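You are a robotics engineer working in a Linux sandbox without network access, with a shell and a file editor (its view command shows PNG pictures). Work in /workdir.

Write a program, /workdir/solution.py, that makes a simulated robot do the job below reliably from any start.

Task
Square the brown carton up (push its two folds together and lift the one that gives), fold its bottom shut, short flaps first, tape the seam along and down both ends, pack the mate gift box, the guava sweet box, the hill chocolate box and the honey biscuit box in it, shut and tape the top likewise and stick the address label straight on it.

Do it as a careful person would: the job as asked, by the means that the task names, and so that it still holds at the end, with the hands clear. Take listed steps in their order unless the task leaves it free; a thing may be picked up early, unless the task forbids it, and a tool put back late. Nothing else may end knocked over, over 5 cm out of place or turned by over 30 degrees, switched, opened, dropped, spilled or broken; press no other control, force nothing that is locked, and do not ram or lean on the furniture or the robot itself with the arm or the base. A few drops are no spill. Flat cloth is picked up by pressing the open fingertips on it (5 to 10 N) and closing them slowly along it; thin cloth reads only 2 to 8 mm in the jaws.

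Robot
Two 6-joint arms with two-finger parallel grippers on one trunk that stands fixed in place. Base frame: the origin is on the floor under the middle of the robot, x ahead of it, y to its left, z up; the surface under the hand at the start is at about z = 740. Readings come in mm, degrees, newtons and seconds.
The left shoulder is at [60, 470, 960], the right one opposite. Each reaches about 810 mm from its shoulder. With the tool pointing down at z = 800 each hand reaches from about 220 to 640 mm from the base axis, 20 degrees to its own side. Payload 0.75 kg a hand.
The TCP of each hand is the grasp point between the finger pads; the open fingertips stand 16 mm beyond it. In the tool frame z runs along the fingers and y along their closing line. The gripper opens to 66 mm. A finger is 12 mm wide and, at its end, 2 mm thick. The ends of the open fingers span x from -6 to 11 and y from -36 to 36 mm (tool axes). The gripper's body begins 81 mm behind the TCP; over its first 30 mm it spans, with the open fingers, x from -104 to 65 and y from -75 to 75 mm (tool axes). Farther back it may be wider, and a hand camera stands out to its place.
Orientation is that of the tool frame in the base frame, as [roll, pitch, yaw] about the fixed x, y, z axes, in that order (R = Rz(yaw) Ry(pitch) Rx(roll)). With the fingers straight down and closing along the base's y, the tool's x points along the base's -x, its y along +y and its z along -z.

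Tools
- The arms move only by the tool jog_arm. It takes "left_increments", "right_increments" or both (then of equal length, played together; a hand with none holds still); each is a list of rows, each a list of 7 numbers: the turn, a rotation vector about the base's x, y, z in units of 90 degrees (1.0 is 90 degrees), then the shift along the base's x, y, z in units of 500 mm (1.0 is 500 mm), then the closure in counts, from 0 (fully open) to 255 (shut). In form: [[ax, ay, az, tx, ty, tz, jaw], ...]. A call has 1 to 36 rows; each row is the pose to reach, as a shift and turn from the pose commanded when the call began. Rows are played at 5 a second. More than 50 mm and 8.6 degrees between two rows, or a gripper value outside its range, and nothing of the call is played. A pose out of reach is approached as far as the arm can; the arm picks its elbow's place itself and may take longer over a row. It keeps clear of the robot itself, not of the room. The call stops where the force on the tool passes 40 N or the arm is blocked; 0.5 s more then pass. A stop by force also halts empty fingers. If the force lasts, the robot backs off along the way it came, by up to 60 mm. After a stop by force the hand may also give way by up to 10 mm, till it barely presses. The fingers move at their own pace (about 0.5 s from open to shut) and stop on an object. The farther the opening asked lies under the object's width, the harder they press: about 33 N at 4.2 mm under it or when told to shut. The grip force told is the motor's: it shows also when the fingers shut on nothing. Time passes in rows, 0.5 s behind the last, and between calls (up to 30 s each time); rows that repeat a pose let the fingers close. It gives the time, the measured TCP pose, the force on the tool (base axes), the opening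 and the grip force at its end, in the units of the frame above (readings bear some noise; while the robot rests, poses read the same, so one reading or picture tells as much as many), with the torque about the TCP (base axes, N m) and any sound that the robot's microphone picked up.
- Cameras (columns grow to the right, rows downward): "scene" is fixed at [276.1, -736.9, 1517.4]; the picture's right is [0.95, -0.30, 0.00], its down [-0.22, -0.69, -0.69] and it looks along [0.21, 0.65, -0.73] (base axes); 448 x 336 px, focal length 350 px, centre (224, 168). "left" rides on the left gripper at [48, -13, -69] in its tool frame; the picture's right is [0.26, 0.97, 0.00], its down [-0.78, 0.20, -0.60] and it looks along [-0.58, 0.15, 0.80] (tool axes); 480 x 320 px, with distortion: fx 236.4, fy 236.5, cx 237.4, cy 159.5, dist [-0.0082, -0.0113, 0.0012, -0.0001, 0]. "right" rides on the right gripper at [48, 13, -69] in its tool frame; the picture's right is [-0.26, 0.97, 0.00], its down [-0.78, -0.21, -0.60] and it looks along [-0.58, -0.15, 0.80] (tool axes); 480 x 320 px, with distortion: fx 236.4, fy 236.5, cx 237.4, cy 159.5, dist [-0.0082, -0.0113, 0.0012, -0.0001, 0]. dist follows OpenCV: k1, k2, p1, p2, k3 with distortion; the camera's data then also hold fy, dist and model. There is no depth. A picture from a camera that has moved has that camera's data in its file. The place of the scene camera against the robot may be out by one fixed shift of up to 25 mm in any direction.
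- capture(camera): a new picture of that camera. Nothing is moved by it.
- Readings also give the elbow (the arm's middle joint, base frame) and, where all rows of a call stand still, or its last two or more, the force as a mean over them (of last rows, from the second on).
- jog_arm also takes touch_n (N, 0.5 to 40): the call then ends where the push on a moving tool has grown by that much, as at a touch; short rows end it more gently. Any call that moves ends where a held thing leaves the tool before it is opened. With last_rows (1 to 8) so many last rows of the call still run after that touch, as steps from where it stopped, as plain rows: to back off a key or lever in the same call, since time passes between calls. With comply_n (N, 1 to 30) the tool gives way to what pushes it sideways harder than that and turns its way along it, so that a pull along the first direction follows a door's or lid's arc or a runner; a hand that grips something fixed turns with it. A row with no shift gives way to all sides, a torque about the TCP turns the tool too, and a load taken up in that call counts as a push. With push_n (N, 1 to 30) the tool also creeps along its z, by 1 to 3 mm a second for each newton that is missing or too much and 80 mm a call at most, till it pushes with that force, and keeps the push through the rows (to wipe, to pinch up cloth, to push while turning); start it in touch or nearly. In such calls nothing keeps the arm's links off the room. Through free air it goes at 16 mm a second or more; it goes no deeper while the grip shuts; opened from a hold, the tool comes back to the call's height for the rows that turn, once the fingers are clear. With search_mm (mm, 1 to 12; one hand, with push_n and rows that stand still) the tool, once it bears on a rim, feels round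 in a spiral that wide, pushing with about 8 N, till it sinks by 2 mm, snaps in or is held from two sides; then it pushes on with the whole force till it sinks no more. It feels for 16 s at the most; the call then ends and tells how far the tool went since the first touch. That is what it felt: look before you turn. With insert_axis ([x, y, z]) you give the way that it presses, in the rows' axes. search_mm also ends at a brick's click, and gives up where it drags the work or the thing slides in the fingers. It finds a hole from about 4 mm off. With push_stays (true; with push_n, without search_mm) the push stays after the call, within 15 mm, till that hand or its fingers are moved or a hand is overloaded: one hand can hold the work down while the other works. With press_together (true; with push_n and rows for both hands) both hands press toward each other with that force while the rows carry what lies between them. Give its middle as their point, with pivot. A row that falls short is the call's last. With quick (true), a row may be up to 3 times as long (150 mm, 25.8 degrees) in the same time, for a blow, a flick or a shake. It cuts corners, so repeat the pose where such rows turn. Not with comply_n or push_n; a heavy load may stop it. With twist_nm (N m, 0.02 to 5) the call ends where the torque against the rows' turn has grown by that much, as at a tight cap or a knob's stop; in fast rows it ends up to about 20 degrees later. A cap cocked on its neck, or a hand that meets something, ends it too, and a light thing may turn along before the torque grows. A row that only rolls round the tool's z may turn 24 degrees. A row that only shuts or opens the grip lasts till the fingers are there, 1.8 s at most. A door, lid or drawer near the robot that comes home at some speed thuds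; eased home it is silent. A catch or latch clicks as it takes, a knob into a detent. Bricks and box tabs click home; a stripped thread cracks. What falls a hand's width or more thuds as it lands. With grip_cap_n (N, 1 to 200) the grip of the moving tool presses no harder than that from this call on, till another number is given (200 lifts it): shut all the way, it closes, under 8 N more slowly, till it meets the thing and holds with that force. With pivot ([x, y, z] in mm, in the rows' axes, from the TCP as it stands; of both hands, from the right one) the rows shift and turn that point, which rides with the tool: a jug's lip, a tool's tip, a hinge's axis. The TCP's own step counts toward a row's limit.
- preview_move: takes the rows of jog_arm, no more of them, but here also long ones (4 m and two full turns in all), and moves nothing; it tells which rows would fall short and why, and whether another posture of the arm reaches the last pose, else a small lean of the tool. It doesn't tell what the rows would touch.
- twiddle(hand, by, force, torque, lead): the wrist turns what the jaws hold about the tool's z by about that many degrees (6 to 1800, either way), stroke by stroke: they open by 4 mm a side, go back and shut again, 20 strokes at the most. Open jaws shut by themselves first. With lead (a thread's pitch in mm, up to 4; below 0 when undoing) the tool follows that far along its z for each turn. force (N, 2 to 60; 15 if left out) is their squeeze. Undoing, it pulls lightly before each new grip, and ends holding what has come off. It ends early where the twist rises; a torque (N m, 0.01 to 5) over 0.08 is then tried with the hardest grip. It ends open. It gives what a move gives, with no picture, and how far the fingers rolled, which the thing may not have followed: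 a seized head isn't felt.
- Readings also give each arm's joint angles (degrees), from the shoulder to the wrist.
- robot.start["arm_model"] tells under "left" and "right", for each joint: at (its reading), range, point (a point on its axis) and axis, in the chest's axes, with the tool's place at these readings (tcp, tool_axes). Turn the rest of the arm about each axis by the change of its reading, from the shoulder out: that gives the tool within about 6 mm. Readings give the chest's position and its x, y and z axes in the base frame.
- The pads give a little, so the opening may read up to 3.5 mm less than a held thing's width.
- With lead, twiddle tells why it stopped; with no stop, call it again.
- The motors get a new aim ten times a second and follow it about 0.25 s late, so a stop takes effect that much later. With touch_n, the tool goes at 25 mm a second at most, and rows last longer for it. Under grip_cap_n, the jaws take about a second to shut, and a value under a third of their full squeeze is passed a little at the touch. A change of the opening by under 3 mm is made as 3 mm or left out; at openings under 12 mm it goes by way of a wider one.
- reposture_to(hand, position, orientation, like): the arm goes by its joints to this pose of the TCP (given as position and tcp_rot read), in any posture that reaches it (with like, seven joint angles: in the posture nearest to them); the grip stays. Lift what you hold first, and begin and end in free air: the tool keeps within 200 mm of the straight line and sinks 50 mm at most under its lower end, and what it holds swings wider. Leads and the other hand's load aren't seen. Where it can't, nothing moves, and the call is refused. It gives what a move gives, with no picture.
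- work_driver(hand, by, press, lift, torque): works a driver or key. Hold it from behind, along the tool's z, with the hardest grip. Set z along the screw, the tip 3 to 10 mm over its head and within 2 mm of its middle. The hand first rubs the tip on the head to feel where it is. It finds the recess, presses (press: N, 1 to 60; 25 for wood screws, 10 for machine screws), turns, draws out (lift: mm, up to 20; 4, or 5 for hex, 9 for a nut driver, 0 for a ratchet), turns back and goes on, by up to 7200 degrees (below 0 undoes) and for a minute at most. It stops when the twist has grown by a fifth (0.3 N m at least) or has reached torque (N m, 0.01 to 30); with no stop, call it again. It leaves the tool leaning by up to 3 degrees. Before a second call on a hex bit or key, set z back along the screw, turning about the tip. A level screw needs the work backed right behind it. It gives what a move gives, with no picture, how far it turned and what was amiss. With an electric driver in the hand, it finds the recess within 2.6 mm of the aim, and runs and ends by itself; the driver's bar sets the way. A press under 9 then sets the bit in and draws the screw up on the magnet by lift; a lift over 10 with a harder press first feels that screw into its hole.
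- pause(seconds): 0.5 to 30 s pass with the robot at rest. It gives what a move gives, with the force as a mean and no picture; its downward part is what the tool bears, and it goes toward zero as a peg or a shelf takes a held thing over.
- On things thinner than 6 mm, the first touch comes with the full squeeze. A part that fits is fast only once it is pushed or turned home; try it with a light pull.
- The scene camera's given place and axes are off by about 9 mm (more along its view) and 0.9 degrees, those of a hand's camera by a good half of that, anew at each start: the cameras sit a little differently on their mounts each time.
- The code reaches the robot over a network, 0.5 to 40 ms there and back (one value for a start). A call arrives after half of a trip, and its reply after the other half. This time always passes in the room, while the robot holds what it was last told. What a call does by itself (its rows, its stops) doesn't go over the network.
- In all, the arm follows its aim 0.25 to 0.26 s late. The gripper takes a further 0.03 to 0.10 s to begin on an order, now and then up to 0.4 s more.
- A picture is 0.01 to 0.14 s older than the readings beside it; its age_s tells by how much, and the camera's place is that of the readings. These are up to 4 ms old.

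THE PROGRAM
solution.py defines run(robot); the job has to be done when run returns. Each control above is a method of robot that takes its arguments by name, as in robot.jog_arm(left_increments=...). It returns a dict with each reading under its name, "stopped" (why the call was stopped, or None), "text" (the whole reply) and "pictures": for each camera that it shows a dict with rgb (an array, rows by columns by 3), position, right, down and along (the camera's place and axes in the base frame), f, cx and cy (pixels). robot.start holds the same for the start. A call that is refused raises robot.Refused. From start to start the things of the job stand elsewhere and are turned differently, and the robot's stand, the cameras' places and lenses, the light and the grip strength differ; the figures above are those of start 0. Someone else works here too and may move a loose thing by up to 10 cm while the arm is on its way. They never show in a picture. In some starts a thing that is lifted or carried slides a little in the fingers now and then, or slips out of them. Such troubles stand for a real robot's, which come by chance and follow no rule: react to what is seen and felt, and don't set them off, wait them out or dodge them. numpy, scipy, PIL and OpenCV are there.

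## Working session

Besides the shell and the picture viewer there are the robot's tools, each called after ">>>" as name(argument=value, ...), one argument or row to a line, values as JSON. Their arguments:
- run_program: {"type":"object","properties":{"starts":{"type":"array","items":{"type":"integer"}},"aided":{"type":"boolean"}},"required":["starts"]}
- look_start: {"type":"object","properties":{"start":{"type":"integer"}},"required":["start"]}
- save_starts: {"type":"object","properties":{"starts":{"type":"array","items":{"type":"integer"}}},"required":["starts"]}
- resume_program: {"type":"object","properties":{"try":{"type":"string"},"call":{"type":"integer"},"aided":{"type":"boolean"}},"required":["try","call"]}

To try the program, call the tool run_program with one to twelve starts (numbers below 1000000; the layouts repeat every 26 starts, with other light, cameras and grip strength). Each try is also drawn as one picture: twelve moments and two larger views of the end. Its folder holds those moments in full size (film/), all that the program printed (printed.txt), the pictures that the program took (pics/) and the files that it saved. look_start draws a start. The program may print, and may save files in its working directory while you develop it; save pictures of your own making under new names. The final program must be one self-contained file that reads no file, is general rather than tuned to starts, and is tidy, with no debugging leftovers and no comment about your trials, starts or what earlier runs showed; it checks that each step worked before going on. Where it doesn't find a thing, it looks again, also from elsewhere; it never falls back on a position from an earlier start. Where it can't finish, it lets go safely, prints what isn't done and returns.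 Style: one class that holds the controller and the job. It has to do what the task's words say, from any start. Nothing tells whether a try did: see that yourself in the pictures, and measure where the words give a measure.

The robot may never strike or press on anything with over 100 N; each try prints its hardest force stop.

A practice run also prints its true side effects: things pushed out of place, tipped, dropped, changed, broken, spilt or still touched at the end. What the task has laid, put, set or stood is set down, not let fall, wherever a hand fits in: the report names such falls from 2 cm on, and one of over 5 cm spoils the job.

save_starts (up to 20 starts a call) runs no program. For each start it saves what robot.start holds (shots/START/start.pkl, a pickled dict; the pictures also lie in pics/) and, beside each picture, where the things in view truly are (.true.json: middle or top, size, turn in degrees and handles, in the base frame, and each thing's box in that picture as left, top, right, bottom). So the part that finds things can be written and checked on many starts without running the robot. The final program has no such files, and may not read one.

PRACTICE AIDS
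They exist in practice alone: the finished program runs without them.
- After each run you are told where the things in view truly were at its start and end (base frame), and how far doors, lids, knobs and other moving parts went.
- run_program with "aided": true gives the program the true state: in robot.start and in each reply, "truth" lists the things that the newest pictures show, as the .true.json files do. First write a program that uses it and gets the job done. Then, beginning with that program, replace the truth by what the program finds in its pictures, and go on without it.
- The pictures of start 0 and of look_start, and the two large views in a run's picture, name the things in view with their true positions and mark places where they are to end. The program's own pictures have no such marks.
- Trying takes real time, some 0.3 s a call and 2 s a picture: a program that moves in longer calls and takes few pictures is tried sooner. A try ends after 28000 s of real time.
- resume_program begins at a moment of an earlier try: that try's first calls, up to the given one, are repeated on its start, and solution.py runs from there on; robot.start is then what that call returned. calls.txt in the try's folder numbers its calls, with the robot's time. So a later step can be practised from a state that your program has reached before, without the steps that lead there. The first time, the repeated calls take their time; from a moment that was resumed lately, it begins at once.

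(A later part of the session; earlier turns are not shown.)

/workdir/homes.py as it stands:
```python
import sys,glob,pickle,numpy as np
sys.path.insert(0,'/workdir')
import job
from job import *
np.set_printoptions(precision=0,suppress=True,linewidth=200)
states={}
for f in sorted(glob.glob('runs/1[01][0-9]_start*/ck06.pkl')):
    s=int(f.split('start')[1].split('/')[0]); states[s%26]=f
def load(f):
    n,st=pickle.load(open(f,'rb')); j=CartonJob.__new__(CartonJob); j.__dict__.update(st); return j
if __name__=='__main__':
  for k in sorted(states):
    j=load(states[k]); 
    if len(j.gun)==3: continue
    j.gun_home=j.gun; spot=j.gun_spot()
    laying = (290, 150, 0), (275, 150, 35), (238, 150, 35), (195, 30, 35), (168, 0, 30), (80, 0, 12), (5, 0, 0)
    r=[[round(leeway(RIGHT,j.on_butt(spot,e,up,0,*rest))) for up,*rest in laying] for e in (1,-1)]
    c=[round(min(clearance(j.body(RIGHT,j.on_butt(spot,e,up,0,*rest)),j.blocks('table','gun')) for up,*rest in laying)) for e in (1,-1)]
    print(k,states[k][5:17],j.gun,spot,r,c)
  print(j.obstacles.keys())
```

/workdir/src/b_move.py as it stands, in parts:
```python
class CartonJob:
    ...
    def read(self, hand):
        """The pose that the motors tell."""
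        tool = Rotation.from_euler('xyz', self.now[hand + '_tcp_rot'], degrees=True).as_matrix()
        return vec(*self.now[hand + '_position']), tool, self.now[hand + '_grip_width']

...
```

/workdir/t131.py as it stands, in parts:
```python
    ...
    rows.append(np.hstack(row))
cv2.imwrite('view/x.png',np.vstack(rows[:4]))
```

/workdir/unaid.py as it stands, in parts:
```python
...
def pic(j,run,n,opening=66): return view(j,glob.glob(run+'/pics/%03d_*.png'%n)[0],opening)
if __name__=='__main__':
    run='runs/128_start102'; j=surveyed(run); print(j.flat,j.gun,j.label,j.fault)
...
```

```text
truly, parts that move: brown carton left wall turns from 90 (shut) to 0 (open) degrees: 2 at the start, 2 to 135 on the way, 88 at the end; brown carton left top flap turns from 90 (shut) to 0 (open) degrees: 0 at the start, 0 to 0 on the way, -0 at the end; brown carton front top flap turns from 90 (shut) to 0 (open) degrees: 0 at the start, -1 to 2.4 on the way, 0.5 at the end; brown carton back wall turns from 90 (shut) to 0 (open) degrees: 178 at the start, 45 to 178 on the way, 92 at the end; brown carton left bottom flap turns from 90 (shut) to 0 (open) degrees: 0 at the start, -0.4 to 106.2 on the way, 90 at the end; brown carton front bottom flap turns from 90 (shut) to 0 (open) degrees: 0 at the start, -3.5 to 90.3 on the way, 90.2 at the end; brown carton back top flap turns from 90 (shut) to 0 (open) degrees: 0 at the start, -1.2 to 8.2 on the way, 0.7 at the end; brown carton back bottom flap turns from 90 (shut) to 0 (open) degrees: 0 at the start, -3.3 to 90.3 on the way, 90.2 at the end
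== step 0 find the things: call 0, sim 0, wall 0
== step 1 make room: call 15, sim 10, wall 39
== step 2 square the carton up: call 56, sim 69, wall 196
== step 3 stand it up: call 100, sim 128, wall 392
== step 4 fold the short bottom flaps: call 110, sim 149, wall 459
== step 5 fold the long bottom flaps: call 123, sim 165, wall 512
== end: call 133, sim 191, wall 599 {'jog_arm': 549, 'capture': 30}
seen -3.9 agree 0.51 +0:v141 90/90 lag4 up6 | +5:v146 90/90 lag4 up6 | -5:v151 90/90 lag5 up6 | +8:v156 90/90 lag5 up6 | -8:v161 50/50 lag9 up4 | +11:v166 55/50 lag7 up8
after [389.6 -36.4  58.2] [88.  88.  45.6 49.5] .0, 876.0]   bbf 50 bw 92 fbf 50 ftf 2 lbf 89 lw 88 rbf 89 rtf 0 rw 88
shoved [449.4 -72.2  60.3] -2.2425100322088642 [88.  88.  47.  49.1] front [489.0, 5.0, 876.0] 150.0 90 back wall [397.0, -143.0, 876.0]   
back [ 422.9 -107.3   67.1] -0.9878342126458256 [88.  88.  47.8 48.7] front [452.0, -27.0, 876.0] 158.0 90 back wall [382.0, -185.0, 876.0] 
   astride picture 197 aside -2.0    bbf 90 btf 1 bw 92 fbf 90 ftf 0 lbf 90 lw 88 rbf 90 rw 88
== done: call 230

start 104: the program ran to its end; ended at 323 s after 208 calls; force stops 0; side effects: none; picture: runs/129_start104/film.png
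truly, at the start (base frame, mm): brown carton middle [420.0, -165.0, 742.0], turned -90.0 degrees; mate gift box middle [330.0, 25.0, 760.0], turned 0.0 degrees; brown carton inside top [375.0, -165.0, 828.0], turned -90.0 degrees; guava sweet box middle [326.0, 167.0, 757.0], turned 131.0 degrees; hill chocolate box middle [481.0, 93.0, 753.0], turned -162.0 degrees; honey biscuit box middle [497.0, 194.0, 760.0], turned -89.0 degrees; address label middle [590.0, 80.0, 815.0], turned -90.0 degrees; brown carton left wall middle [420.0, -130.0, 749.0], turned to 2.0 degrees (shut 90.0, open 0.0); brown carton left bottom flap middle [330.0, -130.0, 749.0], turned to 0.0 degrees (shut 90.0, open 0.0); brown carton front bottom flap middle [326.0, -165.0, 742.0], turned to 0.0 degrees (shut 90.0, open 0.0); brown carton left top flap middle [510.0, -130.0, 749.0], turned to 0.0 degrees (shut 90.0, open 0.0); brown carton front top flap middle [514.0, -165.0, 742.0], turned to 0.0 degrees (shut 90.0, open 0.0); brown carton back wall middle [420.0, -335.0, 752.0], turned to 178.0 degrees (shut 90.0, open 0.0); brown carton back bottom flap middle [326.0, -335.0, 752.0], turned to 0.0 degrees (shut 90.0, open 0.0); brown carton back top flap middle [514.0, -335.0, 752.0], turned to 0.0 degrees (shut 90.0, open 0.0); brown carton right wall middle [420.0, -370.0, 745.0], turned to 2.0 degrees (shut 90.0, open 0.0)
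truly, at the end (base frame, mm): brown carton middle [453.0, -30.0, 876.0], turned 160.0 degrees; mate gift box middle [588.0, 242.0, 760.0], turned 90.0 degrees; brown carton inside top [423.0, -112.0, 921.0], turned 160.0 degrees; guava sweet box middle [319.0, 165.0, 757.0], turned 75.0 degrees; hill chocolate box middle [346.0, 270.0, 753.0], turned -15.0 degrees; honey biscuit box middle [497.0, 194.0, 760.0], turned -89.0 degrees; address label middle [590.0, 80.0, 815.0], turned -90.0 degrees; brown carton back bottom flap middle [403.0, -151.0, 927.0], turned to 90.2 degrees (shut 90.0, open 0.0); brown carton back wall middle [388.0, -192.0, 876.0], turned to 92.2 degrees (shut 90.0, open 0.0); brown carton right bottom flap middle [346.0, -86.0, 923.0], turned to 90.0 degrees (shut 90.0, open 0.0); brown carton left bottom flap middle [495.0, -136.0, 923.0], turned to 90.0 degrees (shut 90.0, open 0.0); brown carton front bottom flap middle [438.0, -71.0, 927.0], turned to 90.2 degrees (shut 90.0, open 0.0); brown carton right wall middle [306.0, -70.0, 876.0], turned to 87.8 degrees (shut 90.0, open 0.0); brown carton left wall middle [535.0, -152.0, 876.0], turned to 87.8 degrees (shut 90.0, open 0.0); brown carton back top flap middle [388.0, -191.0, 783.0], turned to 1.1 degrees (shut 90.0, open 0.0); brown carton front top flap middle [453.0, -30.0, 783.0], turned to 0.1 degrees (shut 90.0, open 0.0)
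truly, parts that move: brown carton left wall turns from 90 (shut) to 0 (open) degrees: 2 at the start, 2 to 135 on the way, 87.8 at the end; brown carton left bottom flap turns from 90 (shut) to 0 (open) degrees: 0 at the start, 0 to 100 on the way, 90 at the end; brown carton front bottom flap turns from 90 (shut) to 0 (open) degrees: 0 at the start, -2.6 to 90.3 on the way, 90.2 at the end; brown carton left top flap turns from 90 (shut) to 0 (open) degrees: 0 at the start, 0 to 0 on the way, 0 at the end; brown carton front top flap turns from 90 (shut) to 0 (open) degrees: 0 at the start, -0.6 to 1.6 on the way, 0.1 at the end; brown carton back wall turns from 90 (shut) to 0 (open) degrees: 178 at the start, 45 to 178 on the way, 92.2 at the end; brown carton back bottom flap turns from 90 (shut) to 0 (open) degrees: 0 at the start, -2.6 to 90.3 on the way, 90.2 at the end; brown carton back top flap turns from 90 (shut) to 0 (open) degrees: 0 at the start, -0.8 to 4.5 on the way, 1.1 at the end
== step 0 find the things: call 0, sim 0, wall 0
== step 1 make room: call 15, sim 10, wall 36
== step 2 square the carton up: call 43, sim 52, wall 145
== step 3 stand it up: call 77, sim 100, wall 303
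== step 4 fold the short bottom flaps: call 88, sim 121, wall 368
== step 5 fold the long bottom flaps: call 101, sim 138, wall 422
== end: call 112, sim 164, wall 512 {'jog_arm': 470, 'capture': 27}
seen 0.5 agree 0.48 +0:v120 90/90 lag3 up7 | +5:v125 90/90 lag3 up7 | -5:v130 83/89 lag9 up9 | +8:v135 48/49 lag5 up5 | -8:v140 90/49 lag5 up5
after [400.1 -37.6  56.1] [88.  88.  48.4 48. ] .0]   bbf 50 btf 1 bw 92 fbf 49 ftf 1 lbf 89 lw 88 rbf 89 rtf -0 rw 88
shoved [432.4 -63.7  61.5] -1.462597565505968 [90.  90.  85.4 90.2] front [477.0, 12.0, 876.0] 152.0 90 back wall [390.0, -138.0, 876.0]  
back [ 407.5 -106.8   67.1] -1.1691273955978896 [90.  90.  49.5 69.3] front [445.0, -28.0, 876.0] 158.0 90 back wall [373.0, -186.0, 876.0] 
   astride picture 171 aside 2.0 76.0]   bbf 90 btf 2 bw 92 fbf 90 lbf 90 rbf 90 rtf -0 rw 88
== done: call 208

start 105: the program ran to its end; ended at 360 s after 239 calls; force stops 0; side effects: none; picture: runs/129_start105/film.png
truly, at the start (base frame, mm): brown carton middle [329.0, -183.0, 742.0], turned -99.0 degrees; mate gift box middle [477.0, 21.0, 760.0], turned -14.0 degrees; brown carton inside top [284.0, -176.0, 828.0], turned -99.0 degrees; guava sweet box middle [274.0, 159.0, 757.0], turned 28.0 degrees; hill chocolate box middle [513.0, 188.0, 753.0], turned 13.0 degrees; honey biscuit box middle [391.0, 173.0, 760.0], turned -62.0 degrees; address label middle [603.0, 21.0, 815.0], turned -103.0 degrees; brown carton front top flap middle [421.0, -197.0, 742.0], turned to 0.0 degrees (shut 90.0, open 0.0); brown carton left top flap middle [423.0, -162.0, 749.0], turned to 0.0 degrees (shut 90.0, open 0.0); brown carton back top flap middle [396.0, -365.0, 752.0], turned to 0.0 degrees (shut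 90.0, open 0.0); brown carton left wall middle [334.0, -148.0, 749.0], turned to 2.0 degrees (shut 90.0, open 0.0); brown carton back wall middle [303.0, -351.0, 752.0], turned to 178.0 degrees (shut 90.0, open 0.0); brown carton front bottom flap middle [236.0, -169.0, 742.0], turned to 0.0 degrees (shut 90.0, open 0.0); brown carton left bottom flap middle [245.0, -134.0, 749.0], turned to 0.0 degrees (shut 90.0, open 0.0); brown carton back bottom flap middle [210.0, -336.0, 752.0], turned to 0.0 degrees (shut 90.0, open 0.0); label feeder middle [628.0, 15.0, 777.0], turned -103.0 degrees
truly, at the end (base frame, mm): brown carton middle [421.0, -8.0, 876.0], turned 150.0 degrees; mate gift box middle [331.0, 301.0, 760.0], turned -120.0 degrees; brown carton inside top [378.0, -83.0, 921.0], turned 150.0 degrees; guava sweet box middle [274.0, 159.0, 757.0], turned 28.0 degrees; hill chocolate box middle [510.0, 166.0, 753.0], turned 90.0 degrees; honey biscuit box middle [406.0, 209.0, 760.0], turned -90.0 degrees; address label middle [603.0, 21.0, 815.0], turned -103.0 degrees; brown carton back bottom flap middle [358.0, -122.0, 927.0], turned to 90.2 degrees (shut 90.0, open 0.0); brown carton back wall middle [336.0, -159.0, 876.0], turned to 89.4 degrees (shut 90.0, open 0.0); brown carton left bottom flap middle [447.0, -123.0, 923.0], turned to 89.9 degrees (shut 90.0, open 0.0); brown carton right bottom flap middle [311.0, -44.0, 923.0], turned to 89.9 degrees (shut 90.0, open 0.0); brown carton front bottom flap middle [400.0, -45.0, 927.0], turned to 90.2 degrees (shut 90.0, open 0.0); brown carton right wall middle [273.0, -23.0, 876.0], turned to 90.6 degrees (shut 90.0, open 0.0); brown carton left wall middle [484.0, -144.0, 876.0], turned to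 90.6 degrees (shut 90.0, open 0.0); brown carton back top flap middle [337.0, -159.0, 783.0], turned to 0.7 degrees (shut 90.0, open 0.0); brown carton right top flap middle [273.0, -23.0, 787.0], turned to -0.0 degrees (shut 90.0, open 0.0)
truly, parts that move: brown carton front top flap turns from 90 (shut) to 0 (open) degrees: 0 at the start, -0.4 to 1.6 on the way, 0.5 at the end; brown carton left top flap turns from 90 (shut) to 0 (open) degrees: 0 at the start, 0 to 0 on the way, -0 at the end; brown carton back top flap turns from 90 (shut) to 0 (open) degrees: 0 at the start, -1 to 8.3 on the way, 0.7 at the end; brown carton left wall turns from 90 (shut) to 0 (open) degrees: 2 at the start, 2 to 135 on the way, 90.6 at the end; brown carton back wall turns from 90 (shut) to 0 (open) degrees: 178 at the start, 45 to 178 on the way, 89.4 at the end; brown carton front bottom flap turns from 90 (shut) to 0 (open) degrees: 0 at the start, -3.3 to 90.2 on the way, 90.2 at the end; brown carton left bottom flap turns from 90 (shut) to 0 (open) degrees: 0 at the start, 0 to 104.9 on the way, 89.9 at the end; brown carton back bottom flap turns from 90 (shut) to 0 (open) degrees: 0 at the start, -3.1 to 90.3 on the way, 90.2 at the end
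== step 0 find the things: call 0, sim 0, wall 0
== step 1 make room: call 15, sim 10, wall 34
== step 2 square the carton up: call 44, sim 52, wall 141
== step 3 stand it up: call 90, sim 114, wall 334
== step 4 fold the short bottom flaps: call 100, sim 135, wall 395
== step 5 fold the long bottom flaps: call 113, sim 151, wall 454
== end: call 124, sim 178, wall 544 {'jog_arm': 496, 'capture': 33}
seen -1.2 agree 0.60 +0:v132 90/88 lag2 up7 | +5:v137 90/89 lag2 up6 | -5:v142 89/89 lag4 up7 | +8:v147 90/88 lag2 up6 | -8:v152 49/49 lag8 up4 | +11:v157 78/49 lag5 up10
after [384.9 -51.5  56.9] [88.  88.  48.8 50.2] .0]   bbf 50 btf 0 bw 92 fbf 49 ftf 1 lbf 89 lw 88 rbf 89 rtf -0 rw 88
shoved [428.9 -79.2  51.3] -0.9276587309258706 [90.  90.  87.7 90.4] front [484.0, -12.0, 876.0] 142.0 90 back wall [373.0, -145.0, 876.0] 
back [371.  -79.7  57.9] -1.5695571766220444 [90.  90.  85.2 89.5] front [420.0, -6.0, 876.0] 148.0 90 back wall [324.0, -151.0, 876.0]  
   astride picture 203 aside 1.9 876.0]   bbf 90 btf 2 bw 92 fbf 89 lbf 90 lw 88 rbf 90 rw 88
== done: call 239

start 106: the program ran to its end; ended at 447 s after 295 calls; force stops 0; side effects: none; picture: runs/129_start106/film.png
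truly, at the start (base frame, mm): mate gift box middle [314.0, 30.0, 760.0], turned -4.0 degrees; brown carton inside top [326.0, -229.0, 828.0], turned -58.0 degrees; guava sweet box middle [356.0, 133.0, 757.0], turned -132.0 degrees; hill chocolate box middle [485.0, 151.0, 753.0], turned 78.0 degrees; honey biscuit box middle [498.0, -6.0, 760.0], turned 7.0 degrees; address label middle [615.0, -40.0, 815.0], turned -74.0 degrees; brown carton back wall middle [454.0, -349.0, 752.0], turned to 178.0 degrees (shut 90.0, open 0.0); brown carton back top flap middle [533.0, -299.0, 752.0], turned to 0.0 degrees (shut 90.0, open 0.0); brown carton back bottom flap middle [374.0, -399.0, 752.0], turned to 0.0 degrees (shut 90.0, open 0.0); green perch middle [415.0, 820.0, 761.0], turned 0.0 degrees; brown carton front top flap middle [443.0, -155.0, 742.0], turned to 0.0 degrees (shut 90.0, open 0.0); brown carton front bottom flap middle [284.0, -255.0, 742.0], turned to 0.0 degrees (shut 90.0, open 0.0); brown carton left wall middle [345.0, -175.0, 749.0], turned to 2.0 degrees (shut 90.0, open 0.0); brown carton left top flap middle [421.0, -127.0, 749.0], turned to 0.0 degrees (shut 90.0, open 0.0); brown carton left bottom flap middle [269.0, -223.0, 749.0], turned to 0.0 degrees (shut 90.0, open 0.0); green perch middle [415.0, 890.0, 761.0], turned 0.0 degrees
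truly, at the end (base frame, mm): brown carton middle [456.0, -31.0, 876.0], turned 157.0 degrees; mate gift box middle [570.0, 162.0, 760.0], turned 90.0 degrees; brown carton inside top [423.0, -111.0, 921.0], turned 157.0 degrees; guava sweet box middle [285.0, 163.0, 757.0], turned -90.0 degrees; hill chocolate box middle [480.0, 164.0, 753.0], turned 90.0 degrees; honey biscuit box middle [344.0, 300.0, 760.0], turned 90.0 degrees; address label middle [615.0, -40.0, 815.0], turned -74.0 degrees; brown carton back bottom flap middle [408.0, -152.0, 927.0], turned to 90.0 degrees (shut 90.0, open 0.0); brown carton back wall middle [391.0, -192.0, 876.0], turned to 89.5 degrees (shut 90.0, open 0.0); brown carton left bottom flap middle [496.0, -142.0, 923.0], turned to 89.7 degrees (shut 90.0, open 0.0); brown carton right bottom flap middle [351.0, -81.0, 923.0], turned to 89.7 degrees (shut 90.0, open 0.0); brown carton front bottom flap middle [440.0, -71.0, 927.0], turned to 90.0 degrees (shut 90.0, open 0.0); brown carton right wall middle [311.0, -65.0, 876.0], turned to 90.5 degrees (shut 90.0, open 0.0); brown carton left wall middle [536.0, -158.0, 876.0], turned to 90.5 degrees (shut 90.0, open 0.0); brown carton back top flap middle [392.0, -191.0, 783.0], turned to 1.2 degrees (shut 90.0, open 0.0); brown carton right top flap middle [311.0, -65.0, 787.0], turned to -0.0 degrees (shut 90.0, open 0.0)
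truly, parts that move: brown carton back wall turns from 90 (shut) to 0 (open) degrees: 178 at the start, 45 to 178 on the way, 89.5 at the end; brown carton back top flap turns from 90 (shut) to 0 (open) degrees: 0 at the start, -0.3 to 7.9 on the way, 1.2 at the end; brown carton back bottom flap turns from 90 (shut) to 0 (open) degrees: 0 at the start, -3.7 to 90.1 on the way, 90 at the end; brown carton front top flap turns from 90 (shut) to 0 (open) degrees: 0 at the start, -0.4 to 1.9 on the way, -0.4 at the end; brown carton front bottom flap turns from 90 (shut) to 0 (open) degrees: 0 at the start, -3.8 to 90 on the way, 90 at the end; brown carton left wall turns from 90 (shut) to 0 (open) degrees: 2 at the start, 2 to 135 on the way, 90.5 at the end; brown carton left top flap turns from 90 (shut) to 0 (open) degrees: 0 at the start, 0 to 0.5 on the way, 0.5 at the end; brown carton left bottom flap turns from 90 (shut) to 0 (open) degrees: 0 at the start, -0.5 to 103.7 on the way, 89.7 at the end
== step 0 find the things: call 0, sim 0, wall 0
== step 1 make room: call 15, sim 11, wall 41
== step 2 square the carton up: call 68, sim 89, wall 237
== step 3 stand it up: call 148, sim 199, wall 567
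== step 4 fold the short bottom flaps: call 159, sim 220, wall 629
== step 5 fold the long bottom flaps: call 172, sim 237, wall 690
== end: call 183, sim 263, wall 789 {'jog_arm': 715, 'capture': 49}
seen -1.5 agree 0.79 +0:v191 90/89 lag2 up5 | +5:v196 90/89 lag3 up5 | -5:v201 82/87 lag8 up8 | +8:v206 90/89 lag3 up5 | -8:v211 49/49 lag8 up3 | +11:v216 48/49 lag4 up3
after [386.8 -32.7  59.2] [88.  88.  48.4 47.5] 0, 876.0]   bbf 46 bw 92 fbf 49 ftf 1 lbf 89 lw 88 rbf 89 rtf -0 rw 88
shoved [ 422.4 -109.9   62.2] -1.2648084364464023 [88.  88.  48.9 47.3] front [465.0, -33.0, 876.0] 153.0 90 back wall [380.0, -184.0, 876.0] 
back [ 420.6 -113.    65. ] -1.174232622745987 [88.  88.  49.1 46.8] front [459.0, -35.0, 876.0] 155.0 90 back wall [382.0, -190.0, 876.0] 
   astride picture 262 aside 1.3 76.0]   bbf 89 btf 1 bw 92 fbf 87 ftf -0 lbf 90 rbf 90 rw 88
== done: call 295

start 107: the program ran to its end; ended at 373 s after 247 calls; force stops 0; side effects: none; picture: runs/129_start107/film.png
truly, at the start (base frame, mm): brown carton middle [476.0, -256.0, 742.0], turned -83.0 degrees; mate gift box middle [324.0, -43.0, 760.0], turned 24.0 degrees; brown carton inside top [431.0, -261.0, 828.0], turned -83.0 degrees; guava sweet box middle [347.0, 118.0, 757.0], turned 129.0 degrees; hill chocolate box middle [494.0, -44.0, 753.0], turned 0.0 degrees; honey biscuit box middle [519.0, 78.0, 760.0], turned -84.0 degrees; address label middle [623.0, -37.0, 815.0], turned -88.0 degrees; brown carton left bottom flap middle [382.0, -232.0, 749.0], turned to 0.0 degrees (shut 90.0, open 0.0); brown carton front bottom flap middle [382.0, -267.0, 742.0], turned to 0.0 degrees (shut 90.0, open 0.0); brown carton left wall middle [471.0, -221.0, 749.0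], turned to 2.0 degrees (shut 90.0, open 0.0); brown carton back bottom flap middle [404.0, -436.0, 752.0], turned to 0.0 degrees (shut 90.0, open 0.0); brown carton right bottom flap middle [412.0, -470.0, 745.0], turned to -0.0 degrees (shut 90.0, open 0.0); brown carton back wall middle [497.0, -424.0, 752.0], turned to 178.0 degrees (shut 90.0, open 0.0); brown carton left top flap middle [560.0, -209.0, 749.0], turned to 0.0 degrees (shut 90.0, open 0.0); brown carton front top flap middle [569.0, -244.0, 742.0], turned to 0.0 degrees (shut 90.0, open 0.0); brown carton back top flap middle [590.0, -412.0, 752.0], turned to 0.0 degrees (shut 90.0, open 0.0)
truly, at the end (base frame, mm): brown carton middle [449.0, -29.0, 876.0], turned 159.0 degrees; mate gift box middle [557.0, 170.0, 760.0], turned 90.0 degrees; brown carton inside top [418.0, -110.0, 921.0], turned 159.0 degrees; guava sweet box middle [301.0, 166.0, 757.0], turned 90.0 degrees; hill chocolate box middle [355.0, 271.0, 753.0], turned -178.0 degrees; honey biscuit box middle [469.0, 155.0, 760.0], turned -89.0 degrees; address label middle [623.0, -37.0, 815.0], turned -88.0 degrees; brown carton back bottom flap middle [397.0, -149.0, 927.0], turned to 90.2 degrees (shut 90.0, open 0.0); brown carton back wall middle [381.0, -189.0, 876.0], turned to 92.1 degrees (shut 90.0, open 0.0); brown carton right bottom flap middle [341.0, -82.0, 923.0], turned to 90.0 degrees (shut 90.0, open 0.0); brown carton left bottom flap middle [489.0, -136.0, 923.0], turned to 90.0 degrees (shut 90.0, open 0.0); brown carton front bottom flap middle [433.0, -69.0, 927.0], turned to 90.3 degrees (shut 90.0, open 0.0); brown carton left wall middle [529.0, -153.0, 876.0], turned to 87.9 degrees (shut 90.0, open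 0.0); brown carton right wall middle [301.0, -66.0, 876.0], turned to 87.9 degrees (shut 90.0, open 0.0); brown carton back top flap middle [382.0, -188.0, 783.0], turned to 1.3 degrees (shut 90.0, open 0.0); brown carton left top flap middle [529.0, -153.0, 787.0], turned to 0.0 degrees (shut 90.0, open 0.0)
truly, parts that move: brown carton left bottom flap turns from 90 (shut) to 0 (open) degrees: 0 at the start, 0 to 104.7 on the way, 90 at the end; brown carton front bottom flap turns from 90 (shut) to 0 (open) degrees: 0 at the start, -3.6 to 90.3 on the way, 90.3 at the end; brown carton left wall turns from 90 (shut) to 0 (open) degrees: 2 at the start, 2 to 135 on the way, 87.9 at the end; brown carton back bottom flap turns from 90 (shut) to 0 (open) degrees: 0 at the start, -3.5 to 90.3 on the way, 90.2 at the end; brown carton right bottom flap turns from 90 (shut) to 0 (open) degrees: -0 at the start, -0.6 to 102 on the way, 90 at the end; brown carton back wall turns from 90 (shut) to 0 (open) degrees: 178 at the start, 45 to 178 on the way, 92.1 at the end; brown carton left top flap turns from 90 (shut) to 0 (open) degrees: 0 at the start, 0 to 0 on the way, 0 at the end; brown carton front top flap turns from 90 (shut) to 0 (open) degrees: 0 at the start, -1.7 to 1.6 on the way, -0.1 at the end
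== step 0 find the things: call 0, sim 0, wall 0
== step 1 make room: call 15, sim 10, wall 41
== step 2 square the carton up: call 66, sim 84, wall 240
== step 3 stand it up: call 119, sim 156, wall 464
== step 4 fold the short bottom flaps: call 129, sim 176, wall 523
== step 5 fold the long bottom flaps: call 142, sim 193, wall 578
== end: call 152, sim 219, wall 667 {'jog_arm': 605, 'capture': 40}
seen 3.1 agree 0.50 +0:v160 90/90 lag4 up7 | +5:v165 90/90 lag4 up7 | -5:v170 90/90 lag6 up7 | +8:v175 90/90 lag4 up7 | -8:v180 50/50 lag9 up5 | +11:v185 58/50 lag9 up11
after [385.9 -46.9  57.9] [88.  88.  49.4 50. ] 0]   bbf 50 btf -1 bw 92 fbf 50 ftf 2 lbf 89 lw 88 rbf 89 rtf -0 rw 88
shoved [415.1 -78.5  66.6] -1.1076167612562784 [88.  88.  49.6 50.5] front [455.0, 4.0, 876.0] 157.0 90 back wall [382.0, -153.0, 876.0]   
back [ 403.7 -108.5   66.4] -1.0956771772317961 [88.  88.  49.6 50.6] front [444.0, -26.0, 876.0] 157.0 90 back wall [370.0, -183.0, 876.0] 
   astride picture 215 aside 3.5 76.0]   bbf 90 btf 2 bw 92 fbf 90 ftf -1 lbf 90 rbf 90 rw 88
== done: call 247

start 108: the program ran to its end; ended at 483 s after 306 calls; force stops 0; side effects: none; picture: runs/129_start108/film.png
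truly, at the start (base frame, mm): brown carton middle [336.0, -195.0, 742.0], turned -101.0 degrees; mate gift box middle [294.0, 31.0, 760.0], turned 0.0 degrees; guava sweet box middle [277.0, 142.0, 757.0], turned -92.0 degrees; hill chocolate box middle [454.0, 35.0, 753.0], turned 64.0 degrees; honey biscuit box middle [406.0, 173.0, 760.0], turned -2.0 degrees; address label middle [565.0, 43.0, 815.0], turned -102.0 degrees; brown carton back top flap middle [394.0, -380.0, 752.0], turned to 0.0 degrees (shut 90.0, open 0.0); leaflet middle [649.0, -263.0, 873.0], turned -92.0 degrees; brown carton front top flap middle [428.0, -214.0, 742.0], turned to 0.0 degrees (shut 90.0, open 0.0); brown carton back wall middle [302.0, -362.0, 752.0], turned to 178.0 degrees (shut 90.0, open 0.0); brown carton left top flap middle [431.0, -179.0, 749.0], turned to 0.0 degrees (shut 90.0, open 0.0); brown carton left wall middle [342.0, -161.0, 749.0], turned to 2.0 degrees (shut 90.0, open 0.0); label feeder middle [591.0, 37.0, 777.0], turned -102.0 degrees; brown carton back bottom flap middle [210.0, -344.0, 752.0], turned to 0.0 degrees (shut 90.0, open 0.0); red tape gun middle [426.0, -601.0, 769.0], turned -13.0 degrees; brown carton left bottom flap middle [254.0, -143.0, 749.0], turned to 0.0 degrees (shut 90.0, open 0.0)
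truly, at the end (base frame, mm): brown carton middle [444.0, -25.0, 876.0], turned 157.0 degrees; mate gift box middle [341.0, 304.0, 760.0], turned 91.0 degrees; brown carton inside top [410.0, -105.0, 921.0], turned 157.0 degrees; guava sweet box middle [283.0, 170.0, 757.0], turned -90.0 degrees; hill chocolate box middle [514.0, 205.0, 753.0], turned 104.0 degrees; honey biscuit box middle [615.0, 188.0, 760.0], turned 120.0 degrees; address label middle [565.0, 43.0, 815.0], turned -102.0 degrees; brown carton back bottom flap middle [399.0, -148.0, 927.0], turned to 89.9 degrees (shut 90.0, open 0.0); brown carton back wall middle [382.0, -188.0, 876.0], turned to 88.2 degrees (shut 90.0, open 0.0); brown carton left bottom flap middle [485.0, -138.0, 923.0], turned to 89.7 degrees (shut 90.0, open 0.0); brown carton right bottom flap middle [341.0, -75.0, 923.0], turned to 89.7 degrees (shut 90.0, open 0.0); brown carton front bottom flap middle [427.0, -65.0, 928.0], turned to 88.5 degrees (shut 90.0, open 0.0); brown carton left wall middle [525.0, -153.0, 876.0], turned to 91.8 degrees (shut 90.0, open 0.0); brown carton right wall middle [300.0, -60.0, 876.0], turned to 91.8 degrees (shut 90.0, open 0.0); brown carton back top flap middle [382.0, -187.0, 783.0], turned to 1.0 degrees (shut 90.0, open 0.0); brown carton left top flap middle [524.0, -153.0, 787.0], turned to 1.4 degrees (shut 90.0, open 0.0)
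truly, parts that move: brown carton back top flap turns from 90 (shut) to 0 (open) degrees: 0 at the start, -1 to 8.9 on the way, 1 at the end; brown carton front top flap turns from 90 (shut) to 0 (open) degrees: 0 at the start, -1 to 1.8 on the way, -0 at the end; brown carton back wall turns from 90 (shut) to 0 (open) degrees: 178 at the start, 45 to 178 on the way, 88.2 at the end; brown carton left top flap turns from 90 (shut) to 0 (open) degrees: 0 at the start, 0 to 1.5 on the way, 1.4 at the end; brown carton left wall turns from 90 (shut) to 0 (open) degrees: 2 at the start, 2 to 135 on the way, 91.8 at the end; brown carton back bottom flap turns from 90 (shut) to 0 (open) degrees: 0 at the start, -3.3 to 90.3 on the way, 89.9 at the end; brown carton left bottom flap turns from 90 (shut) to 0 (open) degrees: 0 at the start, 0 to 103 on the way, 89.7 at the end; brown carton front bottom flap turns from 90 (shut) to 0 (open) degrees: 0 at the start, -2.2 to 88.6 on the way, 88.5 at the end
== step 0 find the things: call 0, sim 0, wall 0
== step 1 make room: call 15, sim 10, wall 41
== step 2 square the carton up: call 55, sim 64, wall 191
== step 3 stand it up: call 116, sim 144, wall 444
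== step 4 fold the short bottom flaps: call 127, sim 166, wall 502
== step 5 fold the long bottom flaps: call 140, sim 181, wall 564
== end: call 151, sim 208, wall 653 {'jog_arm': 596, 'capture': 36}
seen -6.6 agree 0.31 +0:v159 90/88 lag4 up6 | +5:v164 90/88 lag3 up6 | -5:v169 78/86 lag10 up11 | +8:v174 48/47 lag5 up4 | -8:v179 90/47 lag4 up3
after [397.6 -36.3  57.2] [87.6 88.  44.3 48.1] .0]   bbf 49 btf 1 bw 92 fbf 47 ftf 1 lbf 89 lw 88 rbf 89 rtf -0 rw 88
shoved [416.4 -70.6  64.2] 0.3015453584176577 [87.6 88.  45.4 47.8] front [454.0, 9.0, 876.0] 156.0 90 back wall [379.0, -148.0, 876.0]   
back [401.1 -99.2  65. ] 0.7334005808540374 [87.6 88.  46.3 47.5] front [436.0, -20.0, 876.0] 156.0 90 back wall [364.0, -177.0, 876.0] 
   astride picture 219 aside -1.0    bbf 89 btf 2 bw 91 fbf 86 lbf 90 ltf 2 lw 89 rbf 90 rw 89
   astride picture 273 aside -1.3 876.0]   bbf 90 btf 2 bw 88 fbf 88 lbf 90 ltf 1 lw 92 rbf 90
== done: call 306

start 109: the program ran to its end; ended at 313 s after 198 calls; force stops 0; side effects: none; picture: runs/129_start109/film.png
truly, at the start (base frame, mm): brown carton middle [379.0, -136.0, 742.0], turned -87.0 degrees; mate gift box middle [461.0, 54.0, 760.0], turned 5.0 degrees; brown carton inside top [335.0, -138.0, 828.0], turned -87.0 degrees; guava sweet box middle [477.0, 296.0, 757.0], turned -6.0 degrees; hill chocolate box middle [331.0, 128.0, 753.0], turned 149.0 degrees; honey biscuit box middle [307.0, 262.0, 760.0], turned 112.0 degrees; address label middle [641.0, 112.0, 815.0], turned -60.0 degrees; brown carton left wall middle [378.0, -101.0, 749.0], turned to 2.0 degrees (shut 90.0, open 0.0); brown carton left bottom flap middle [288.0, -105.0, 749.0], turned to 0.0 degrees (shut 90.0, open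 0.0); brown carton front bottom flap middle [286.0, -140.0, 742.0], turned to 0.0 degrees (shut 90.0, open 0.0); brown carton left top flap middle [468.0, -97.0, 749.0], turned to 0.0 degrees (shut 90.0, open 0.0); brown carton front top flap middle [473.0, -132.0, 742.0], turned to 0.0 degrees (shut 90.0, open 0.0); brown carton back wall middle [387.0, -306.0, 752.0], turned to 178.0 degrees (shut 90.0, open 0.0); brown carton back bottom flap middle [293.0, -310.0, 752.0], turned to 0.0 degrees (shut 90.0, open 0.0); brown carton back top flap middle [481.0, -302.0, 752.0], turned to 0.0 degrees (shut 90.0, open 0.0); label feeder middle [663.0, 125.0, 777.0], turned -60.0 degrees
truly, at the end (base frame, mm): brown carton middle [450.0, -25.0, 876.0], turned 160.0 degrees; mate gift box middle [330.0, 380.0, 760.0], turned 151.0 degrees; brown carton inside top [421.0, -106.0, 921.0], turned 160.0 degrees; guava sweet box middle [477.0, 296.0, 757.0], turned -6.0 degrees; hill chocolate box middle [439.0, 171.0, 753.0], turned 106.0 degrees; honey biscuit box middle [307.0, 262.0, 760.0], turned 112.0 degrees; address label middle [641.0, 112.0, 815.0], turned -60.0 degrees; brown carton back bottom flap middle [400.0, -145.0, 927.0], turned to 90.2 degrees (shut 90.0, open 0.0); brown carton back wall middle [385.0, -186.0, 876.0], turned to 92.3 degrees (shut 90.0, open 0.0); brown carton right bottom flap middle [343.0, -80.0, 923.0], turned to 90.0 degrees (shut 90.0, open 0.0); brown carton left bottom flap middle [492.0, -130.0, 923.0], turned to 90.0 degrees (shut 90.0, open 0.0); brown carton front bottom flap middle [435.0, -65.0, 927.0], turned to 90.2 degrees (shut 90.0, open 0.0); brown carton right wall middle [303.0, -64.0, 876.0], turned to 87.7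 degrees (shut 90.0, open 0.0); brown carton left wall middle [532.0, -147.0, 876.0], turned to 87.7 degrees (shut 90.0, open 0.0); brown carton back top flap middle [385.0, -185.0, 783.0], turned to 0.9 degrees (shut 90.0, open 0.0); brown carton right top flap middle [303.0, -64.0, 787.0], turned to -0.0 degrees (shut 90.0, open 0.0)
truly, parts that move: brown carton left wall turns from 90 (shut) to 0 (open) degrees: 2 at the start, 2 to 135 on the way, 87.7 at the end; brown carton left bottom flap turns from 90 (shut) to 0 (open) degrees: 0 at the start, 0 to 108.3 on the way, 90 at the end; brown carton front bottom flap turns from 90 (shut) to 0 (open) degrees: 0 at the start, -3.7 to 90.3 on the way, 90.2 at the end; brown carton left top flap turns from 90 (shut) to 0 (open) degrees: 0 at the start, 0 to 0 on the way, 0 at the end; brown carton front top flap turns from 90 (shut) to 0 (open) degrees: 0 at the start, -0.8 to 1.6 on the way, 0.2 at the end; brown carton back wall turns from 90 (shut) to 0 (open) degrees: 178 at the start, 45 to 178 on the way, 92.3 at the end; brown carton back bottom flap turns from 90 (shut) to 0 (open) degrees: 0 at the start, -4.1 to 90.3 on the way, 90.2 at the end; brown carton back top flap turns from 90 (shut) to 0 (open) degrees: 0 at the start, -0.9 to 7.5 on the way, 0.9 at the end
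== step 0 find the things: call 0, sim 0, wall 0
== step 1 make room: call 15, sim 11, wall 41
== step 2 square the carton up: call 33, sim 38, wall 114
== step 3 stand it up: call 56, sim 73, wall 228
== step 4 fold the short bottom flaps: call 68, sim 95, wall 301
== step 5 fold the long bottom flaps: call 81, sim 112, wall 368
== end: call 92, sim 139, wall 466 {'jog_arm': 428, 'capture': 25}
seen 0.6 agree 0.64 +0:v100 90/90 lag4 up5 | +5:v105 90/90 lag3 up5 | -5:v110 90/90 lag5 up5 | +8:v115 90/90 lag4 up5 | -8:v120 82/89 lag9 up8 | +11:v125 90/90 lag2 up5 | -11:v130 51/51 lag9 up3 | +14:v135 65/51 lag9 up10
after [380.2 -43.5  57.3] [88.  88.  49.8 50.3] 0]   bbf 51 btf -0 bw 92 fbf 51 ftf 1 lbf 89 lw 88 rbf 89 rtf -0 rw 88
shoved [436.6 -81.7  59. ] -1.3732403782821374 [88.  88.  50.3 49.2] front [476.0, 2.0, 876.0] 150.0 90 back wall [384.0, -145.0, 876.0]   
back [ 415.8 -110.2   67.4] -0.8823927595765606 [88.  88.  50.7 49.7] front [444.0, -22.0, 876.0] 158.0 90 back wall [375.0, -181.0, 876.0] 
   astride picture 165 aside 2.4    bbf 90 btf 1 bw 92 fbf 90 ftf 0 lbf 90 lw 88 rbf 90 rw 88
== done: call 198

start 110: the program ran to its end; ended at 313 s after 199 calls; force stops 0; side effects: none; picture: runs/129_start110/film.png
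truly, at the start (base frame, mm): brown carton middle [370.0, -215.0, 742.0], turned -90.0 degrees; mate gift box middle [280.0, -25.0, 760.0], turned 0.0 degrees; brown carton inside top [325.0, -215.0, 828.0], turned -90.0 degrees; guava sweet box middle [307.0, 71.0, 757.0], turned -127.0 degrees; hill chocolate box middle [415.0, -25.0, 753.0], turned 0.0 degrees; honey biscuit box middle [456.0, 152.0, 760.0], turned 101.0 degrees; address label middle [540.0, 30.0, 815.0], turned -90.0 degrees; brown carton back wall middle [370.0, -385.0, 752.0], turned to 178.0 degrees (shut 90.0, open 0.0); brown carton back bottom flap middle [276.0, -385.0, 752.0], turned to 0.0 degrees (shut 90.0, open 0.0); brown carton back top flap middle [464.0, -385.0, 752.0], turned to 0.0 degrees (shut 90.0, open 0.0); brown carton left wall middle [370.0, -180.0, 749.0], turned to 2.0 degrees (shut 90.0, open 0.0); brown carton front bottom flap middle [276.0, -215.0, 742.0], turned to 0.0 degrees (shut 90.0, open 0.0); brown carton front top flap middle [464.0, -215.0, 742.0], turned to 0.0 degrees (shut 90.0, open 0.0); brown carton left bottom flap middle [280.0, -180.0, 749.0], turned to 0.0 degrees (shut 90.0, open 0.0); brown carton left top flap middle [460.0, -180.0, 749.0], turned to 0.0 degrees (shut 90.0, open 0.0); label feeder middle [566.0, 30.0, 777.0], turned -90.0 degrees
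truly, at the end (base frame, mm): brown carton middle [441.0, -26.0, 876.0], turned 160.0 degrees; mate gift box middle [350.0, 302.0, 760.0], turned 90.0 degrees; brown carton inside top [411.0, -107.0, 921.0], turned 160.0 degrees; guava sweet box middle [349.0, 167.0, 757.0], turned -90.0 degrees; hill chocolate box middle [544.0, 179.0, 753.0], turned 105.0 degrees; honey biscuit box middle [456.0, 152.0, 760.0], turned 101.0 degrees; address label middle [540.0, 30.0, 815.0], turned -90.0 degrees; brown carton back bottom flap middle [396.0, -148.0, 927.0], turned to 90.2 degrees (shut 90.0, open 0.0); brown carton back wall middle [381.0, -189.0, 876.0], turned to 90.2 degrees (shut 90.0, open 0.0); brown carton left bottom flap middle [485.0, -134.0, 923.0], turned to 90.0 degrees (shut 90.0, open 0.0); brown carton right bottom flap middle [337.0, -81.0, 923.0], turned to 90.0 degrees (shut 90.0, open 0.0); brown carton front bottom flap middle [426.0, -66.0, 927.0], turned to 90.3 degrees (shut 90.0, open 0.0); brown carton right wall middle [297.0, -66.0, 876.0], turned to 89.8 degrees (shut 90.0, open 0.0); brown carton left wall middle [526.0, -149.0, 876.0], turned to 89.8 degrees (shut 90.0, open 0.0); brown carton back top flap middle [382.0, -189.0, 783.0], turned to 0.4 degrees (shut 90.0, open 0.0); brown carton front top flap middle [441.0, -26.0, 783.0], turned to 0.3 degrees (shut 90.0, open 0.0)
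truly, parts that move: brown carton back wall turns from 90 (shut) to 0 (open) degrees: 178 at the start, 45 to 178 on the way, 90.2 at the end; brown carton back bottom flap turns from 90 (shut) to 0 (open) degrees: 0 at the start, -4.5 to 90.3 on the way, 90.2 at the end; brown carton back top flap turns from 90 (shut) to 0 (open) degrees: 0 at the start, -6 to 6.4 on the way, 0.4 at the end; brown carton left wall turns from 90 (shut) to 0 (open) degrees: 2 at the start, 2 to 135 on the way, 89.8 at the end; brown carton front bottom flap turns from 90 (shut) to 0 (open) degrees: 0 at the start, -4.9 to 90.3 on the way, 90.3 at the end; brown carton front top flap turns from 90 (shut) to 0 (open) degrees: 0 at the start, -3.1 to 1.8 on the way, 0.3 at the end; brown carton left bottom flap turns from 90 (shut) to 0 (open) degrees: 0 at the start, 0 to 102.5 on the way, 90 at the end; brown carton left top flap turns from 90 (shut) to 0 (open) degrees: 0 at the start, 0 to 10.2 on the way, 1.2 at the end
== step 0 find the things: call 0, sim 0, wall 0
== step 1 make room: call 15, sim 10, wall 41
== step 2 square the carton up: call 44, sim 52, wall 146
== step 3 stand it up: call 65, sim 84, wall 291
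== step 4 fold the short bottom flaps: call 75, sim 104, wall 358
== step 5 fold the long bottom flaps: call 88, sim 120, wall 414
== end: call 98, sim 146, wall 496 {'jog_arm': 456, 'capture': 27}
seen 2.3 agree 0.50 +0:v106 90/90 lag4 up9 | +5:v111 90/90 lag5 up9 | -5:v116 88/90 lag11 up10 | +8:v121 90/90 lag4 up9 | -8:v126 51/50 lag12 up7 | +11:v131 70/50 lag11 up14
after [383.5 -52.1  55.9] [88.  88.  47.6 49.2] 0, 876.0]   bbf 50 bw 90 fbf 50 ftf 1 lbf 87 lw 90 rbf 87 rtf -0 rw 90
shoved [416.5 -78.9  60.8] 0.762267850200495 [88.  88.  47.8 48.5] front [461.0, -2.0, 876.0] 151.0 90 back wall [377.0, -154.0, 876.0]  
back [ 401.5 -103.9   67.3] 1.1223670503899121 [88. 88. 48. 48.] front [437.0, -23.0, 876.0] 158.0 90 back wall [371.0, -184.0, 876.0] 
   astride picture 161 aside 3.4 76.0]   bbf 90 btf 2 bw 90 fbf 90 ftf -1 lbf 90 rbf 90 rw 90
== done: call 199
```

```bash
cd /workdir; cp job_128.py solution.py
```

```text
(no output)
```

```bash
cd /workdir; cat > t133.py <<'E'
from unaid import *
import re
cases=[]
for f in sorted(glob.glob('runs/129_start*/log.txt')):
    run=f[:-8]; t=open(f).read()
    for d,n,a,b in re.findall(r'([+-]\d+):v(\d+) (\d+)/(\d+)',t): cases.append((run,int(d),int(n),int(a),int(b)))
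    for n in re.findall(r'astride picture (\d+)',t): cases.append((run,99,int(n),90,90))
def get(c): return pickle.load(open('%s/v%03d.pkl'%(c[0],c[2]),'rb'))
if __name__=='__main__':
    ims=[]
    for s in 99,104,108,110:
        cs=[c for c in cases if c[0].endswith('start%d'%s)]
        pre=(cs[0][0],-99,cs[0][2]-2,46,46)
        cs=[pre,cs[0],cs[2]]+[c for c in cs if min(c[3:])<75][:2]
        row=[]
        for c in cs:
            im=cv2.resize(get(c)['shot']['rgb'][...,::-1].copy(),None,fx=.7,fy=.7); cv2.putText(im,'%d %+d %d/%d'%(s,*c[1:2],*c[3:]),(3,14),0,.5,(0,255,255),1); row.append(im)
        ims.append(np.hstack(row))
    cv2.imwrite('view/x.png',np.vstack(ims))
E
python t133.py
```

```text
(no output)
```

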